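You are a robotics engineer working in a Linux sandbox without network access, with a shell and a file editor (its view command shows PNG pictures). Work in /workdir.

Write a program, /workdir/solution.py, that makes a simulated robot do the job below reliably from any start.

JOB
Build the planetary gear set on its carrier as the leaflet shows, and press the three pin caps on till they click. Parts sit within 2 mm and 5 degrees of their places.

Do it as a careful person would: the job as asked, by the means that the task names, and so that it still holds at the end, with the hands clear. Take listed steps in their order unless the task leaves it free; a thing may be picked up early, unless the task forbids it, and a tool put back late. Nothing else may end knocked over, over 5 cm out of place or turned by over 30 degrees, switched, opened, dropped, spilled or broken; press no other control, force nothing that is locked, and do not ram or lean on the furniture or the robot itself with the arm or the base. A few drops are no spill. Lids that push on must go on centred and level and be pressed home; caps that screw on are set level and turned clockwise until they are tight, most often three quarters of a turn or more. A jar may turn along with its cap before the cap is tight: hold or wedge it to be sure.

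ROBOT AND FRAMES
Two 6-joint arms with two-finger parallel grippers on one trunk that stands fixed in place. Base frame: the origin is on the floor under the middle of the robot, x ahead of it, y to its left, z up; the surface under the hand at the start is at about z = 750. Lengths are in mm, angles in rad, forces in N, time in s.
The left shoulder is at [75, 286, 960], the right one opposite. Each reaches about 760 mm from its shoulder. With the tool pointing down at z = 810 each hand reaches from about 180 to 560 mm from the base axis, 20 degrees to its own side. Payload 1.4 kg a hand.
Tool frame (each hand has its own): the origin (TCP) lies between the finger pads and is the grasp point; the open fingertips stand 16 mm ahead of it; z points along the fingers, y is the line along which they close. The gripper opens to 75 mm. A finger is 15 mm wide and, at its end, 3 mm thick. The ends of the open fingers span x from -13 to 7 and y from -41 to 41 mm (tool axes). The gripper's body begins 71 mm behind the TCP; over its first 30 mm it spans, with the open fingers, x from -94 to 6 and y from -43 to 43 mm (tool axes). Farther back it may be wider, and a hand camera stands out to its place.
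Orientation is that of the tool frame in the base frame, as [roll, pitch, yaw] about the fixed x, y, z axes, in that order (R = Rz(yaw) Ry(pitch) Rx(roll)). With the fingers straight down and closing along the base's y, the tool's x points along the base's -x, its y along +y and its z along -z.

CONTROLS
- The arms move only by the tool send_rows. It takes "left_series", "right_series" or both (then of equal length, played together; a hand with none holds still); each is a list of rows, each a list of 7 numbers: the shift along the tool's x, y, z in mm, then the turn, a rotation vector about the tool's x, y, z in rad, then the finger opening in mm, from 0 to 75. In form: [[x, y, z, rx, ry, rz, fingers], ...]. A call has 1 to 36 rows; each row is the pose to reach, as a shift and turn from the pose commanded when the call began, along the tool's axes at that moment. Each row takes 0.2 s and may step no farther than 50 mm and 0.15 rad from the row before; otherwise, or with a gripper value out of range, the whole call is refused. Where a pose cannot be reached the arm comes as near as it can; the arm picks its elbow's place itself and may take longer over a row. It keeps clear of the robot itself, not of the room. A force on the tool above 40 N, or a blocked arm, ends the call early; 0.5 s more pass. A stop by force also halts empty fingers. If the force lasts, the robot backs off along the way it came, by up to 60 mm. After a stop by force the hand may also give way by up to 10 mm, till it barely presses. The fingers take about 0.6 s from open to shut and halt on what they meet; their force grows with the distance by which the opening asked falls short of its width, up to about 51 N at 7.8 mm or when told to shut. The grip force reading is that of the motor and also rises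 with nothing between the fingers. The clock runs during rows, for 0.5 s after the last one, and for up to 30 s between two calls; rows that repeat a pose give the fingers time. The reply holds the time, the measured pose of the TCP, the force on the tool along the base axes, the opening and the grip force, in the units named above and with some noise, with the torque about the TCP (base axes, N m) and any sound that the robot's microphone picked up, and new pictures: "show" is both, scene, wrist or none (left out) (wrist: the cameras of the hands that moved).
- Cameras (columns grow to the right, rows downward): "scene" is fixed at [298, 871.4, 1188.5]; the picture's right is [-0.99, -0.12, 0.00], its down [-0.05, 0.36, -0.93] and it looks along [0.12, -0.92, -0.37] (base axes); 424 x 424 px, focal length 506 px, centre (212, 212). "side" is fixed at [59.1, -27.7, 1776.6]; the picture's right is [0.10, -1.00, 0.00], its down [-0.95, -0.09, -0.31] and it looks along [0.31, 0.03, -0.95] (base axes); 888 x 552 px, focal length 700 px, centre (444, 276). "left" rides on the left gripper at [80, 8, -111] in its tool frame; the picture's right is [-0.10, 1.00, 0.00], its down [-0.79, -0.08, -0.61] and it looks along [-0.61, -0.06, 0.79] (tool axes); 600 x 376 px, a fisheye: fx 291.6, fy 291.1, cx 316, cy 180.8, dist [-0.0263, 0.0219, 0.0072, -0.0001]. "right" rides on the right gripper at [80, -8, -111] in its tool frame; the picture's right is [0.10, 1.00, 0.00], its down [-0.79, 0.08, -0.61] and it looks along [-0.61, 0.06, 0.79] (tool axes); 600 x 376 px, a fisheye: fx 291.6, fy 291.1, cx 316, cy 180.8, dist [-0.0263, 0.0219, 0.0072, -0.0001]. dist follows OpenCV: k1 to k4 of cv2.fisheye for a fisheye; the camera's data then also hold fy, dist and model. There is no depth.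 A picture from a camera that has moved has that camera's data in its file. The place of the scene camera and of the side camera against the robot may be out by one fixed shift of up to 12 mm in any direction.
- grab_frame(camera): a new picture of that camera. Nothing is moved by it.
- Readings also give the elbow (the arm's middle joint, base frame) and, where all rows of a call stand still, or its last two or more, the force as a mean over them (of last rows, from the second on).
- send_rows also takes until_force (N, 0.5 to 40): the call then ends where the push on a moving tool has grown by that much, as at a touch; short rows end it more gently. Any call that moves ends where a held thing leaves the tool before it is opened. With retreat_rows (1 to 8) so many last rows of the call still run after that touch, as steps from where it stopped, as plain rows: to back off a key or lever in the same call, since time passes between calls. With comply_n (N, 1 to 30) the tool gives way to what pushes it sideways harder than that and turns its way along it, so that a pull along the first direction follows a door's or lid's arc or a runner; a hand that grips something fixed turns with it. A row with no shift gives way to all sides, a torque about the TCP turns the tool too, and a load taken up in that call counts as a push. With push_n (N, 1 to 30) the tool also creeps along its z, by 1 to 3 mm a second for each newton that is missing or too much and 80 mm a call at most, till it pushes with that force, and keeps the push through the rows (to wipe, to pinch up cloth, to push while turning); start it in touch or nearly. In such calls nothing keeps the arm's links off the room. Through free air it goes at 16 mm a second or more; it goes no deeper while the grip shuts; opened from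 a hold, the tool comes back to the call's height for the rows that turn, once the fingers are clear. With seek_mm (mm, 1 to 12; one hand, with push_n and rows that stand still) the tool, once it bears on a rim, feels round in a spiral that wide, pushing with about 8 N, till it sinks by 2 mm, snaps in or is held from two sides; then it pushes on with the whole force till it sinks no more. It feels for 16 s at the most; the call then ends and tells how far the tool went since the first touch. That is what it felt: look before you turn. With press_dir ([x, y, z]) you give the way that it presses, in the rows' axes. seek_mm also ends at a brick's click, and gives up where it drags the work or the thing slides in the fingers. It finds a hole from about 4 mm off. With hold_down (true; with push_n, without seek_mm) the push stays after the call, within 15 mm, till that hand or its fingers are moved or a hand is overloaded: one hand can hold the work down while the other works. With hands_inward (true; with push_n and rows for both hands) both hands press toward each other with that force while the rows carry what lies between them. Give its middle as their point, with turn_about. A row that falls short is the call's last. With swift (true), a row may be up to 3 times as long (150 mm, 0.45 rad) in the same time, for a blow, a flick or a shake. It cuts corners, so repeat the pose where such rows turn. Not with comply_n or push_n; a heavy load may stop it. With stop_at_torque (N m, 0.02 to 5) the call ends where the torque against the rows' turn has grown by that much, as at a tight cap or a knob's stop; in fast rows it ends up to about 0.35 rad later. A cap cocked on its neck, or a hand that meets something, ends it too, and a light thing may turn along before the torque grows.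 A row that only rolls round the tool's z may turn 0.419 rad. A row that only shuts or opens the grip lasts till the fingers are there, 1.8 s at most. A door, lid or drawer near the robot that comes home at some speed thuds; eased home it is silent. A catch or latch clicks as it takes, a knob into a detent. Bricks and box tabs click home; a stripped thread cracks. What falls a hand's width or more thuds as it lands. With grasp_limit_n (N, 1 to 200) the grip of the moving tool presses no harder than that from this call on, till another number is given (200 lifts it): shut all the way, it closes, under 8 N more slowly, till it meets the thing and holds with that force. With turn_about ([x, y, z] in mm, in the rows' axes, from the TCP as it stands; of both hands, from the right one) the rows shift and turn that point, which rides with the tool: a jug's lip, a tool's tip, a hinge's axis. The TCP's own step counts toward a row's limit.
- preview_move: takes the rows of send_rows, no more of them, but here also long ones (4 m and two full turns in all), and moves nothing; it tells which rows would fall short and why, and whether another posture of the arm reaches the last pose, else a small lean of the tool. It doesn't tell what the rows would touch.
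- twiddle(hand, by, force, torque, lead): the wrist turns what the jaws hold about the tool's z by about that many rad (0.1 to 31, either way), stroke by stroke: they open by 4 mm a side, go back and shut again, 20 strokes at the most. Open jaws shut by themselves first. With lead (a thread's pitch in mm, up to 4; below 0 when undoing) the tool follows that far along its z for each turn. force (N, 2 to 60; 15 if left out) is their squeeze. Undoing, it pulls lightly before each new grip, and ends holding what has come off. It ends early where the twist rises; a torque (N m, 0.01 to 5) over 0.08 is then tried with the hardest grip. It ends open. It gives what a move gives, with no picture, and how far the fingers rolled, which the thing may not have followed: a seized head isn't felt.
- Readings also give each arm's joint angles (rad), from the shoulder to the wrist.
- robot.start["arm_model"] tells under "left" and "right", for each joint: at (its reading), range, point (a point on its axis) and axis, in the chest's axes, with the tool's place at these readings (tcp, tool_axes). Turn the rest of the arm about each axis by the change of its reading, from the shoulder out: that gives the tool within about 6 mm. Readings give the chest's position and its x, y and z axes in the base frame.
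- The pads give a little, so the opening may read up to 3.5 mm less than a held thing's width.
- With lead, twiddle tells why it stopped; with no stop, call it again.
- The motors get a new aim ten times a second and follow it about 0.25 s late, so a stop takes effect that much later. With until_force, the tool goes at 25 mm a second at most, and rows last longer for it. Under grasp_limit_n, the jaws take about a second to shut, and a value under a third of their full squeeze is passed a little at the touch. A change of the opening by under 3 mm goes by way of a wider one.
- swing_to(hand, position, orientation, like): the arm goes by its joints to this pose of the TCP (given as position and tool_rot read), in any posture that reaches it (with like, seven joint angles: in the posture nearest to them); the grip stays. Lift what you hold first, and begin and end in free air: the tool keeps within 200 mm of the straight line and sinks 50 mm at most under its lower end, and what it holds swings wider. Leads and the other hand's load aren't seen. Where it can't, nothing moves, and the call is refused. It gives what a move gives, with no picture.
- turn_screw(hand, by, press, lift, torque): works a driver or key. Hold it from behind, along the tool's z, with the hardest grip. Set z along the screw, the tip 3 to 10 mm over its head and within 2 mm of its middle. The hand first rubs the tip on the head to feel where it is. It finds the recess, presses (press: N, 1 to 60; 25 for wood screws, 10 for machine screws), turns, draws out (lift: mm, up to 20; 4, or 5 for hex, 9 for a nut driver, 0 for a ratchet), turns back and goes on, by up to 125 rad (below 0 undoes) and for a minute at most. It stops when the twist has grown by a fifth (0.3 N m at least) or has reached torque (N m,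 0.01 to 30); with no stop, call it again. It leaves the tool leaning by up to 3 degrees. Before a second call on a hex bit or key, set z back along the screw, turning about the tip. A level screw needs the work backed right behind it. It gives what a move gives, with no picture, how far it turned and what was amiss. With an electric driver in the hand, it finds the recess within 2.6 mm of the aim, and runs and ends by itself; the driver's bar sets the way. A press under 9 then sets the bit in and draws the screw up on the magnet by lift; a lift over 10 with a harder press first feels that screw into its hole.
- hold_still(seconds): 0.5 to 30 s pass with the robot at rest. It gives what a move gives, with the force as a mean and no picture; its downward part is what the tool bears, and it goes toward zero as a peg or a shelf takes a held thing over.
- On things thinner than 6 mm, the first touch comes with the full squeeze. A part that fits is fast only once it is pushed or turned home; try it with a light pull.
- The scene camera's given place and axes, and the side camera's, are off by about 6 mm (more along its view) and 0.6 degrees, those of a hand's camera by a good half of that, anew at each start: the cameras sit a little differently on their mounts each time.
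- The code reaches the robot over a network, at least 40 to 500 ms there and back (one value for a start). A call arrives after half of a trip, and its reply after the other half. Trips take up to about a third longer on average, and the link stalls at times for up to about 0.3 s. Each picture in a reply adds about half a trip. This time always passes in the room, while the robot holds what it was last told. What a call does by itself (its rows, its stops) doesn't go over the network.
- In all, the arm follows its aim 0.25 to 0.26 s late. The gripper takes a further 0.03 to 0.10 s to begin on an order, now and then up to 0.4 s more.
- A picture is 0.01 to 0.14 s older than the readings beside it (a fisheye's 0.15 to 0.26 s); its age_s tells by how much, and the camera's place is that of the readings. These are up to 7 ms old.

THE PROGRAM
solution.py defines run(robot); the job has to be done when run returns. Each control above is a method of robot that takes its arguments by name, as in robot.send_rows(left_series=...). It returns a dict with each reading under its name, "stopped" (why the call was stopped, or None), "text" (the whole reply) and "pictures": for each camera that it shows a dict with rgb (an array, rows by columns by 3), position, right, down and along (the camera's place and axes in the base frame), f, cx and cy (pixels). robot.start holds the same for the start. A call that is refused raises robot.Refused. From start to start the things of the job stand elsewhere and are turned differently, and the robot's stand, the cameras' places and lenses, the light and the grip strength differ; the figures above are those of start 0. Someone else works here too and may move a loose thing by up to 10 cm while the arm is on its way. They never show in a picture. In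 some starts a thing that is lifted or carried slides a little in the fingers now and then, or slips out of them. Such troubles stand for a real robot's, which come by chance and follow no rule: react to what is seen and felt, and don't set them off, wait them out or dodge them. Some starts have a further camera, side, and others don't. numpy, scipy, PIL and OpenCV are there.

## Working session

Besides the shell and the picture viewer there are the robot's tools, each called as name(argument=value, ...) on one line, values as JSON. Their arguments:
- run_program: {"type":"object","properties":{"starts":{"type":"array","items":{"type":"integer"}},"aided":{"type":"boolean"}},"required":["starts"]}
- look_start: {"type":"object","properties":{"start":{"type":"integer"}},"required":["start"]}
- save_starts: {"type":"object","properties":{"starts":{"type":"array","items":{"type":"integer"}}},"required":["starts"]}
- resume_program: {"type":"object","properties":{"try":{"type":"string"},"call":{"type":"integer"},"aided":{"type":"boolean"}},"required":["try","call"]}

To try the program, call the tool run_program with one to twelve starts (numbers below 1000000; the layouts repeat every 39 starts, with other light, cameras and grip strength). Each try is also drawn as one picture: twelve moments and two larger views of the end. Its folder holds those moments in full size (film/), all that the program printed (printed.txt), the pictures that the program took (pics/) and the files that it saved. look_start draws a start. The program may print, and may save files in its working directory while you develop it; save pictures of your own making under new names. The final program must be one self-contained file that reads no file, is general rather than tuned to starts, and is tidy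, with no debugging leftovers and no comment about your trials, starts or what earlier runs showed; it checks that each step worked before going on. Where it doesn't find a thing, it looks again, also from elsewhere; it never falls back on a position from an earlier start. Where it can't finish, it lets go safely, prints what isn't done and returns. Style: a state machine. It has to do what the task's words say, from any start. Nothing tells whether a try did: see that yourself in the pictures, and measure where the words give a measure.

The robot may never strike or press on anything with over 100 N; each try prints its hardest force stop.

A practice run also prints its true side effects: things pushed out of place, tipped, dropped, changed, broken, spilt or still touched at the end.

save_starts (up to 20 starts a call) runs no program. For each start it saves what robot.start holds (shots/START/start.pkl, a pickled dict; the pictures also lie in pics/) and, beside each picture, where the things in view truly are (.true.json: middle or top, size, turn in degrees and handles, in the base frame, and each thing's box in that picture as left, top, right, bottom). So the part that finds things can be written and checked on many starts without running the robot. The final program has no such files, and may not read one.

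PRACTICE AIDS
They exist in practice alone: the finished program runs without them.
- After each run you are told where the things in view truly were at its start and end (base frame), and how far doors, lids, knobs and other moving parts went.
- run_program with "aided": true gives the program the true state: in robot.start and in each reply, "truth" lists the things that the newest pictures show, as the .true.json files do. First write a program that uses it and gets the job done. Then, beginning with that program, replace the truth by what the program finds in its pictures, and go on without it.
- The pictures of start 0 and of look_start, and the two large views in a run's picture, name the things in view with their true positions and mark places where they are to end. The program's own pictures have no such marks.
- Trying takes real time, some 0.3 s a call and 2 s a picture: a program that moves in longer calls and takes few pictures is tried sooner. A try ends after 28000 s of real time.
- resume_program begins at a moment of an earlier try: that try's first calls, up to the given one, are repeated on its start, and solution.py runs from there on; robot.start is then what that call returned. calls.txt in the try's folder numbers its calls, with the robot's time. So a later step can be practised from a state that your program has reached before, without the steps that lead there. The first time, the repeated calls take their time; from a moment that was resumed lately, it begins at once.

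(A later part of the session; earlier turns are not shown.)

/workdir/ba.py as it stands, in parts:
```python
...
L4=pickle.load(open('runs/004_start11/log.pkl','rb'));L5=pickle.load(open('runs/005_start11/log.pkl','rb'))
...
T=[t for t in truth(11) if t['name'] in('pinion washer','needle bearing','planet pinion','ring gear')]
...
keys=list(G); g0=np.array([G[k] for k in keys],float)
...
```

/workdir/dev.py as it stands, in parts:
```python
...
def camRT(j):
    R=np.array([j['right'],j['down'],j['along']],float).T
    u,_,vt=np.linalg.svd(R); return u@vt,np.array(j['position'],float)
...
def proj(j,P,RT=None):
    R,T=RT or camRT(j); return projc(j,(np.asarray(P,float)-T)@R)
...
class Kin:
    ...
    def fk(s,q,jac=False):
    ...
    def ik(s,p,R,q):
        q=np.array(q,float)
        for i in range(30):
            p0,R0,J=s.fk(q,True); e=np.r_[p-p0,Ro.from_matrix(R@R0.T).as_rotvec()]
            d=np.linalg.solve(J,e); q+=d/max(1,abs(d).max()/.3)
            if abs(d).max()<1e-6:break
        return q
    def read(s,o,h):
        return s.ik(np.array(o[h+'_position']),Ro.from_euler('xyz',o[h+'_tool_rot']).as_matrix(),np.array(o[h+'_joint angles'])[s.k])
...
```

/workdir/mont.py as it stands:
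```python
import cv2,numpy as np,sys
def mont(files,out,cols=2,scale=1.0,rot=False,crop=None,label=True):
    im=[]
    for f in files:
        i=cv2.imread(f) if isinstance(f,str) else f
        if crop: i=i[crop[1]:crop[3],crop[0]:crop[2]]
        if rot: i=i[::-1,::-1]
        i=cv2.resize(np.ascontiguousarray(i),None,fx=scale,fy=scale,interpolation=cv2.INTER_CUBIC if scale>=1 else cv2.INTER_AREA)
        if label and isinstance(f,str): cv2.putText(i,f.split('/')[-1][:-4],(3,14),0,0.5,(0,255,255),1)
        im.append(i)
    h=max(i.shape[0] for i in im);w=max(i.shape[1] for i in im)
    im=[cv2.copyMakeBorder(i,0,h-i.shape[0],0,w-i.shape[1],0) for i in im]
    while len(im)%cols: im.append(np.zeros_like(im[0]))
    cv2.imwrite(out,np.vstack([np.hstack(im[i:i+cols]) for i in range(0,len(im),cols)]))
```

View /workdir/v/a.png

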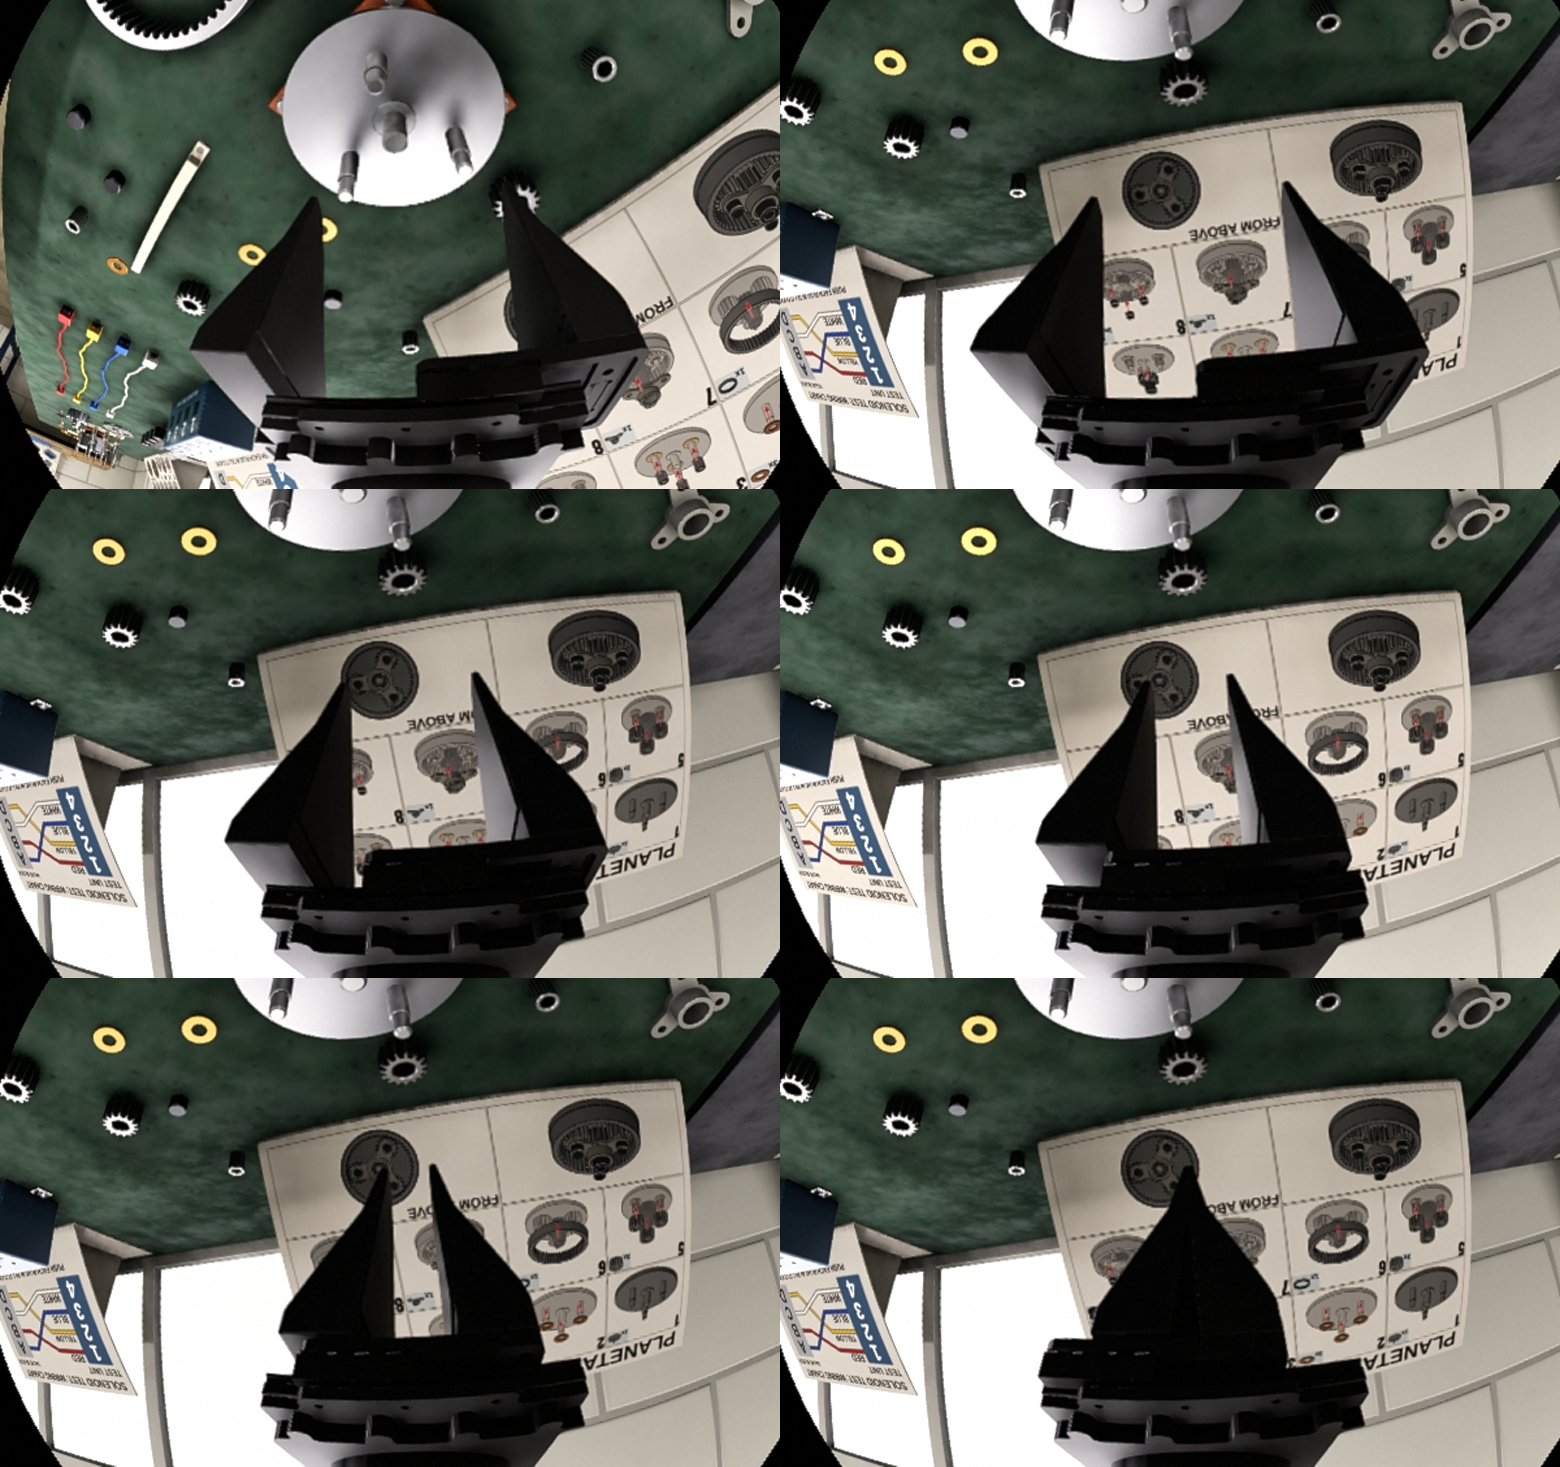

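View /workdir/v/b.png

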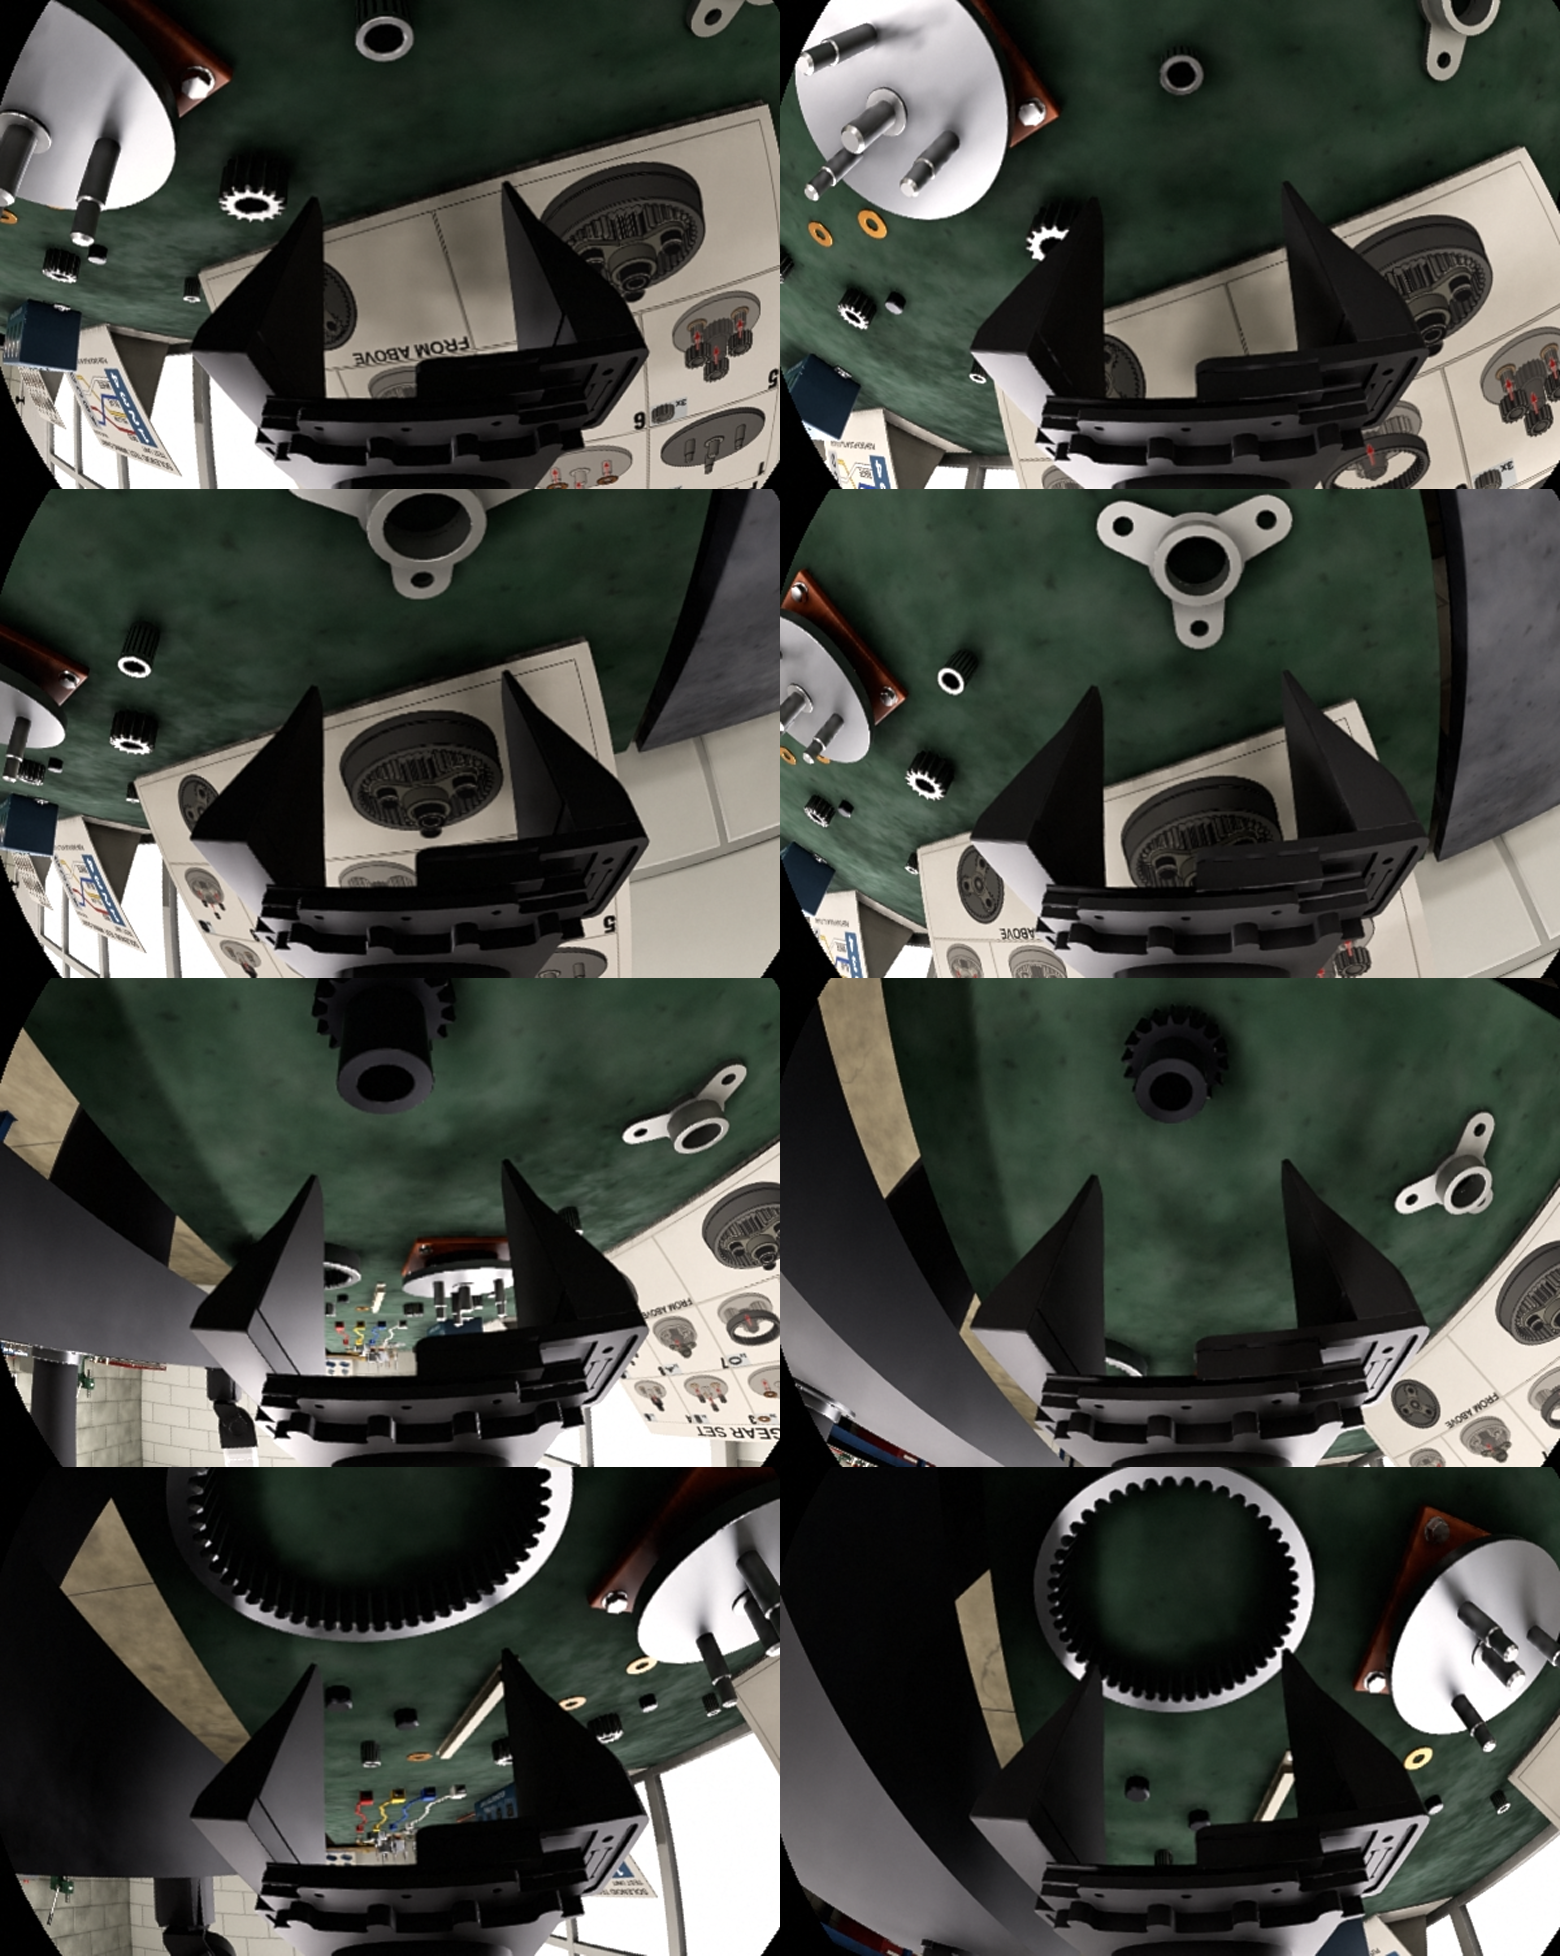

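```bash
cd /workdir; sed -i 's/^ZD=776./ZD=780./' dev.py; ls /tmp/*.py /tmp/*.pkl; cat > /tmp/c.py <<'E'
from ba import *
g,RT=pickle.load(open('/tmp/ba.pkl','rb'))
print(dict(zip(keys[:20],np.round(g[:20],2))))
st=pickle.load(open('shots/11/start.pkl','rb'))
print(st['arm_model']['right'])
idx=[1,3,6,9,12,15,17]+list(range(82,112))
K=Kin(st,'right')
D=[]
for k,i in enumerate(idx):
    if L4[i]['h']!='right': continue
    o=L4[i]['o']; q=K.read(o,'right'); p,R=K.fk(q); Rc,Tc=camRT(o['pictures']['right'])
    qc=K.ik(L4[i]['p'],L4[i]['R'],q)
    D.append((q,R.T@Rc,R.T@(Tc-p),RT[k],qc))
    print(i,q,RT[k][1]-Tc,np.degrees(Ro.from_matrix(RT[k][0]@Rc.T).as_rotvec()),(qc-q)*1000)
pickle.dump(D,open('/tmp/D.pkl','wb'))
E
python3 - < /tmp/c.py
```

```text
/tmp/a.py
/tmp/b.py
/tmp/ba.pkl
/tmp/fit.pkl
/tmp/ov.py
{'ZD': np.float64(779.94), 'RD': np.float64(58.18), 'RP': np.float64(33.16), 'A': np.float64(-90.15), 'r1': np.float64(3.97), 'c1': np.float64(1.22), 'ZS': np.float64(802.5), 'r2': np.float64(4.87), 'r3': np.float64(5.97), 'ZP': np.float64(806.22), 'c3': np.float64(1.51), 'r4': np.float64(10.83), 'ZC': np.float64(781.62), 'wo': np.float64(11.61), 'wi': np.float64(5.56), 'bo': np.float64(8.02), 'bi': np.float64(4.95), 'pi': np.float64(8.09), 'ro': np.float64(56.78), 'ZT': np.float64(815.0)}
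{'at': [0.2796, 0.22916, 0.0, 1.54409, 1.36729, 1.56696, 0.27925], 'range': [[-2.58309, 3.01942], [-1.53589, 2.05949], [0.0, 0.0], [0.03491, 3.05433], [-1.53589, 1.53589], [0.03491, 3.10669], [-2.05949, 2.05949]], 'point': [[60.0, -300.0, -40.9], [79.2, -294.5, 0.0], [79.2, -294.5, 0.0], [136.8, -277.9, 257.1], [379.1, -208.3, 266.6], [417.2, -197.4, 192.7], [379.2, -208.2, 157.3]], 'axis': [[0.0, 0.0, 1.0], [-0.276, 0.9612, 0.0], [0.0, 0.0, 0.0], [-0.276, 0.9612, 0.0], [-0.276, 0.9612, 0.0], [-0.9612, -0.276, -0.0012], [0.0, 0.0041, -1.0]], 'slides': [False, False, False, False, False, False, False], 'tcp': [335.2, -207.7, 26.3], 'tool_axes': [[-1.0, -0.0004, 0.0], [-0.0004, 1.0, 0.0041], [0.0, 0.0041, -1.0]]}
82 [0.78 1.09 0.53 1.5  1.58 0.42] [ 1.33 -5.47 -2.07] [ 0.31 -2.08  4.48] [   0.52  138.26 -274.08  146.57   -3.06    0.74]
83 [0.89 0.7  1.33 0.93 1.75 0.74] [ 1.48 -7.11  0.4 ] [-0.75 -1.37  4.49] [ 0.82 -7.86 -6.22  6.42 -5.27  4.94]
84 [ 0.27  0.2   2.01  0.96  1.59 -0.43] [ 8.07 -2.65  1.31] [ 0.69 -0.98  4.71] [ -1.03   4.66 -12.14  10.33  -5.77  -4.7 ]
85 [ 0.84  0.91  0.92  1.33  1.58 -0.17] [ 7.26  0.38 -0.7 ] [ 0.64 -1.46  4.42] [  1.69  17.38 -37.05  20.15  -6.64   1.49]
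86 [ 0.56  0.52  1.67  0.9   1.47 -1.1 ] [6.59 6.83 3.65] [ 0.43 -1.66  4.53] [ -3.74  -8.37   1.54   1.68 -14.86  -4.41]
87 [ 0.98  0.41  1.67  1.04  1.57 -0.19] [ 7.05  2.39 -0.35] [ 0.47 -1.33  4.61] [ -6.61  -4.4  -11.76  11.29  -0.5   -6.74]
88 [ 0.8   0.38  1.86  0.78  1.56 -0.17] [5.32 0.67 1.06] [-0.15 -1.93  4.49] [-10.14  -7.21   0.26  -0.92 -12.59  -3.15]
89 [ 0.11  0.99  0.79  1.39  1.59 -0.53] [ 3.29 -1.91  1.55] [ 0.3  -2.06  4.52] [ -1.47  11.5  -16.4   12.79  -5.33   0.24]
90 [-0.01  0.22  1.95  0.93  1.62  0.89] [-9.66 -4.68  0.7 ] [-0.39 -1.39  4.83] [-3.3  -3.36 -1.16  4.3  -1.43  8.9 ]
91 [ 0.36  0.68  1.24  1.    1.42 -0.62] [ 9.35 -0.35  4.73] [-0.72 -1.88  4.38] [  6.12  15.82 -27.77  19.02  -8.27  -1.82]
92 [ 0.17 -0.03  2.37  0.7   1.46 -0.82] [10.94 -2.59  3.28] [ 0.65 -0.99  4.8 ] [-0.78 -4.7  -3.29  6.12 -5.95 -0.45]
93 [0.16 0.26 1.89 0.81 1.65 0.41] [-3.36 -7.96  1.43] [-0.69 -1.25  4.59] [-1.99  8.24 -7.17  4.6  -6.13  1.76]
94 [0.46 0.4  1.69 0.97 1.68 0.92] [-4.75 -7.82  0.3 ] [-0.59 -1.35  4.47] [  3.96   5.66 -11.9   12.1   -1.22   3.01]
95 [ 0.97  0.53  1.58  1.04  1.6  -1.05] [4.2  9.84 2.14] [ 0.28 -0.95  4.15] [ 3.58  2.11 -3.69  4.75 -5.46 -5.11]
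96 [ 0.57  1.01  0.72  1.45  1.63 -0.9 ] [8.33 5.8  1.66] [ 0.74 -0.77  4.8 ] [ -1.04  15.72 -24.11  17.17  -3.26   4.57]
97 [ 0.33  0.69  1.34  1.03  1.39 -1.16] [6.61 3.36 2.77] [ 0.56 -2.44  4.45] [ -2.35  -6.12  -3.52   4.54 -15.79  -4.56]
98 [0.4  0.36 1.74 0.94 1.72 0.95] [-5.82 -6.8   1.14] [-0.84 -1.06  4.75] [ 5.93 -6.47  0.75  5.14  0.04  6.1 ]
99 [0.18 0.65 1.38 0.98 1.6  0.19] [-0.31 -5.98  1.97] [-0.65 -1.52  4.65] [-2.14 10.06 -9.66  6.47 -8.87 -6.68]
100 [ 0.57  0.06  2.3   0.58  1.45 -0.56] [7.91 0.59 3.93] [-0.14 -2.01  4.22] [ 6.56 -6.05 -6.45  7.91 -9.18 -2.39]
101 [ 0.83  0.27  1.86  0.92  1.37 -1.13] [5.31 9.75 4.59] [ 0.47 -2.09  4.1 ] [  7.1    1.05  -4.63   1.11 -10.48  -2.18]
102 [ 0.85  0.74  1.11  1.07  1.57 -0.01] [ 5.51 -0.99 -0.06] [-0.24 -2.19  4.48] [ -1.15  14.08 -27.5   21.06  -1.7    3.9 ]
103 [ 0.4   1.09  0.5   1.53  1.56 -0.44] [ 7.86 -0.64  2.06] [ 0.25 -1.24  4.69] [ -0.73  34.57 -56.69  27.75   0.77  -6.48]
104 [0.43 1.07 0.74 1.41 1.56 0.23] [ 2.64 -6.72 -0.38] [ 0.45 -1.63  4.47] [  3.4   -1.7  -10.97   5.84  -9.57   3.9 ]
105 [ 0.46  0.59  1.51  1.09  1.58 -0.18] [ 5.81 -3.44  0.92] [ 0.61 -1.35  4.32] [ 2.56 -7.28  1.93  2.96 -4.03 -1.03]
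106 [ 0.48  0.6   1.38  0.94  1.56 -0.08] [ 3.83 -4.14  2.52] [-0.74 -2.05  4.25] [  3.99  11.94 -18.92   0.45  -9.82   5.89]
107 [ 0.75  0.74  1.25  1.2   1.58 -0.18] [ 6.11 -0.81 -0.35] [ 0.59 -1.34  4.24] [  3.51  17.35 -32.17  15.7   -4.36  -2.91]
108 [ 0.29  0.59  1.53  0.94  1.49 -0.83] [6.67 1.31 3.01] [ 0.09 -1.94  4.5 ] [  3.36  -3.77  -3.17   0.2  -12.53   0.81]
109 [ 0.81  0.91  1.01  1.19  1.56 -0.44] [7.92 2.43 1.01] [ 0.39 -1.38  4.47] [  2.47  17.45 -30.68  17.27   0.34   5.63]
110 [0.79 0.25 1.99 0.65 1.68 0.39] [ 2.62 -3.84  0.58] [-0.92 -1.82  4.48] [  0.52 -10.34   1.39  -1.94   1.2    7.95]
111 [0.64 0.19 2.14 0.64 1.76 0.78] [-1.52 -6.    1.95] [-0.92 -1.18  4.65] [ -6.71  -2.86 -10.73   6.91  -6.07   5.19]
```

```bash
cd /workdir; cat > /tmp/c.py <<'E'
from dev import *
D=pickle.load(open('/tmp/D.pkl','rb'))
st=pickle.load(open('shots/11/start.pkl','rb'));K=Kin(st,'right')
Rm=D[0][1];Tm=np.mean([d[2] for d in D],0); print(Tm,np.std([d[2] for d in D],0))
Q=np.array([d[0] for d in D]);dq=np.vstack([np.zeros(6),np.diff(Q,axis=0)])
def cam(q,x):
    p,R=K.fk(q); return R@Rm@cv2.Rodrigues(x[:3])[0],p+R@(Tm+x[3:6])
def res(x,nb):
    r=[]
    for d,s in zip(D[1:],np.sign(dq[1:])):
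        R,T=cam(d[0]+x[6:12]+nb*x[12:18]*s,x); Rt,Tt=d[3]
        r.append(np.r_[Tt-T,200*Ro.from_matrix(Rt@R.T).as_rotvec()])
    return np.r_[np.ravel(r),x[:3]/.01,x[3:6]/3,x[6:]/.1]
for nb in (0,1):
    f=least_squares(res,np.zeros(18),args=(nb,));x=f.x
    r=f.fun[:-18].reshape(-1,6);print(np.degrees(x[:3]),x[3:6],np.degrees(x[6:12]),np.degrees(x[12:]));print(r.std(0)*[1,1,1,.286,.286,.286])
for d,s in zip(D,dq):
    Rt,Tt=d[3];R=Rt@(Rm@cv2.Rodrigues(x[:3])[0]).T;p=Tt-R@(Tm+x[3:6])
    print(d[0],np.degrees(K.ik(p,R,d[0])-d[0]),s)
E
python3 - < /tmp/c.py
```

```text
[  81.29   -7.7  -109.21] [0.35 0.56 0.19]
[-0.45 -0.09 -0.08] [-1.62 -0.28 -2.52] [ 0.65 -0.58  0.94 -1.27  0.45 -3.97] [0. 0. 0. 0. 0. 0.]
[1.47 1.48 1.26 0.37 0.3  0.2 ]
[-0.54 -0.09 -0.08] [-1.59 -0.35 -2.1 ] [ 0.68 -0.58  0.89 -1.16  0.49 -3.95] [-0.04 -0.07 -0.15 -0.12 -0.14 -0.1 ]
[1.36 1.48 1.18 0.36 0.3  0.16]
[0.78 1.09 0.53 1.5  1.58 0.42] [ 0.68 -2.7   5.45 -4.02  0.87 -3.83] [0. 0. 0. 0. 0. 0.]
[0.89 0.7  1.33 0.93 1.75 0.74] [ 0.5  -0.3   0.69 -1.04  0.39 -4.25] [ 0.11 -0.39  0.8  -0.57  0.17  0.32]
[ 0.27  0.2   2.01  0.96  1.59 -0.43] [ 0.75 -0.3   0.2  -0.6  -0.12 -4.02] [-0.61 -0.5   0.68  0.03 -0.16 -1.17]
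[ 0.84  0.91  0.92  1.33  1.58 -0.17] [ 0.61 -0.59  1.36 -1.83  0.75 -3.8 ] [ 0.57  0.71 -1.09  0.37 -0.01  0.26]
[ 0.56  0.52  1.67  0.9   1.47 -1.1 ] [ 0.92 -0.82  1.2  -1.45  0.7  -3.74] [-0.28 -0.39  0.75 -0.43 -0.11 -0.93]
[ 0.98  0.41  1.67  1.04  1.57 -0.19] [ 1.02  0.2   0.16 -0.96  0.9  -3.68] [ 0.42 -0.11  0.    0.14  0.1   0.91]
[ 0.8   0.38  1.86  0.78  1.56 -0.17] [ 1.2  -0.28  0.54 -1.    1.02 -3.48] [-0.19 -0.03  0.19 -0.27 -0.01  0.02]
[ 0.11  0.99  0.79  1.39  1.59 -0.53] [ 0.62 -3.23  5.59 -4.11  0.19 -3.93] [-0.68  0.61 -1.07  0.61  0.03 -0.36]
[-0.01  0.22  1.95  0.93  1.62  0.89] [ 0.44 -1.3   1.64 -1.62 -0.24 -4.4 ] [-0.13 -0.77  1.17 -0.46  0.03  1.42]
[ 0.36  0.68  1.24  1.    1.42 -0.62] [ 0.54 -0.22 -0.01 -0.27  0.72 -4.17] [ 0.38  0.46 -0.72  0.07 -0.2  -1.51]
[ 0.17 -0.03  2.37  0.7   1.46 -0.82] [ 0.07 -0.27 -0.34  0.44 -0.66 -4.78] [-0.19 -0.71  1.13 -0.31  0.04 -0.2 ]
[0.16 0.26 1.89 0.81 1.65 0.41] [ 0.42 -1.12  1.34 -1.23 -0.17 -4.23] [-0.01  0.29 -0.48  0.11  0.19  1.23]
[0.46 0.4  1.69 0.97 1.68 0.92] [ 0.49 -0.94  1.44 -1.59  0.33 -4.14] [ 0.3   0.14 -0.21  0.16  0.03  0.51]
[ 0.97  0.53  1.58  1.04  1.6  -1.05] [ 0.94  0.09  0.32 -1.    1.07 -3.25] [ 0.51  0.13 -0.11  0.08 -0.08 -1.98]
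[ 0.57  1.01  0.72  1.45  1.63 -0.9 ] [ 0.69 -1.02  1.93 -1.9   0.35 -4.15] [-0.4   0.48 -0.86  0.41  0.03  0.15]
[ 0.33  0.69  1.34  1.03  1.39 -1.16] [ 0.51 -1.8   2.98 -2.76  0.35 -4.09] [-0.24 -0.32  0.62 -0.42 -0.24 -0.26]
[0.4  0.36 1.74 0.94 1.72 0.95] [ 0.56 -0.9   1.23 -1.39  0.26 -4.27] [ 0.07 -0.33  0.4  -0.09  0.33  2.1 ]
[0.18 0.65 1.38 0.98 1.6  0.19] [ 0.6  -1.21  1.66 -1.5   0.31 -4.11] [-0.21  0.3  -0.35  0.04 -0.12 -0.75]
[ 0.57  0.06  2.3   0.58  1.45 -0.56] [ 1.   -0.68  0.37 -0.47  0.88 -3.44] [ 0.39 -0.6   0.92 -0.4  -0.15 -0.76]
[ 0.83  0.27  1.86  0.92  1.37 -1.13] [ 1.24 -0.31  0.37 -0.98  1.36 -3.16] [ 0.25  0.21 -0.44  0.33 -0.08 -0.57]
[ 0.85  0.74  1.11  1.07  1.57 -0.01] [ 0.81 -0.4   1.04 -1.4   0.85 -4.02] [ 0.02  0.48 -0.75  0.16  0.21  1.12]
[ 0.4   1.09  0.5   1.53  1.56 -0.44] [ 0.6  -1.13  2.07 -1.7   0.38 -4.14] [-0.44  0.34 -0.61  0.45 -0.01 -0.43]
[0.43 1.07 0.74 1.41 1.56 0.23] [ 0.36 -1.47  2.71 -2.38  0.4  -4.17] [ 0.03 -0.02  0.23 -0.12  0.    0.67]
[ 0.46  0.59  1.51  1.09  1.58 -0.18] [ 0.47 -0.7   0.91 -1.23  0.22 -3.86] [ 0.03 -0.48  0.78 -0.32  0.02 -0.41]
[ 0.48  0.6   1.38  0.94  1.56 -0.08] [ 0.65 -1.03  1.45 -1.34  0.77 -3.9 ] [ 0.01  0.01 -0.13 -0.15 -0.02  0.1 ]
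[ 0.75  0.74  1.25  1.2   1.58 -0.18] [ 0.66 -0.61  1.19 -1.57  0.7  -3.56] [ 0.27  0.15 -0.14  0.26  0.02 -0.1 ]
[ 0.29  0.59  1.53  0.94  1.49 -0.83] [ 0.74 -1.24  1.75 -1.68  0.5  -3.88] [-0.46 -0.15  0.28 -0.26 -0.09 -0.64]
[ 0.81  0.91  1.01  1.19  1.56 -0.44] [ 0.61 -0.33  0.83 -1.21  0.8  -3.94] [ 0.52  0.32 -0.52  0.25  0.07  0.39]
[0.79 0.25 1.99 0.65 1.68 0.39] [ 1.09 -0.11  0.37 -0.82  0.74 -3.78] [-0.02 -0.65  0.99 -0.54  0.12  0.83]
[0.64 0.19 2.14 0.64 1.76 0.78] [ 0.97 -0.39  0.32 -0.7   0.34 -3.9 ] [-0.15 -0.06  0.15 -0.01  0.08  0.39]
```

```bash
cd /workdir; cat > /tmp/a.py <<'E'
from dev import *
ims=[]
for s,h in ((2,'left'),(10,'right'),(9,'left'),(21,'right'),(15,'left'),(17,'right')):
    j=pickle.load(open(f'shots/{s}/start.pkl','rb'))['pictures'][h]
    R,T=camRT(j)
    X,Y=np.meshgrid(T[0]+np.arange(280,-40,-1.),T[1]+np.arange(260,-260,-1.),indexing='ij')
    P=np.stack([X,Y,0*X+760],-1); uv=proj(j,P).astype(np.float32)
    im=cv2.remap(j['rgb'],uv,None,cv2.INTER_LINEAR).astype(np.float32)
    sm=cv2.GaussianBlur(im,(0,0),1.)
    E=sm[...,1]-.5*(sm[...,0]+sm[...,2]);L=sm.mean(2)
    a=E/(L+8)
    m=a>.15;print(s,np.median(im[m],0),np.median(a[m]),np.percentile(im.reshape(-1,3),99,0))
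    ims+=[np.clip(255*(im[...,::-1]/255)**.6,0,255).astype(np.uint8),cv2.cvtColor(np.clip(60+a/np.median(a[m])*130,0,255).astype(np.uint8),cv2.COLOR_GRAY2BGR)]
mont(ims,'v/a.png',4,.95)
E
python3 - < /tmp/a.py
```

```text
2 [23. 34. 26.] 0.26578763 [145. 139. 145.]
10 [40. 54. 44.] 0.22767326 [204. 180. 153.]
9 [36. 56. 43.] 0.2869442 [172. 178. 179.]
21 [38. 58. 45.] 0.28750575 [226. 225. 207.]
15 [44. 61. 45.] 0.27486122 [199. 201. 203.]
17 [58. 70. 52.] 0.23112647 [247. 225. 202.]
```

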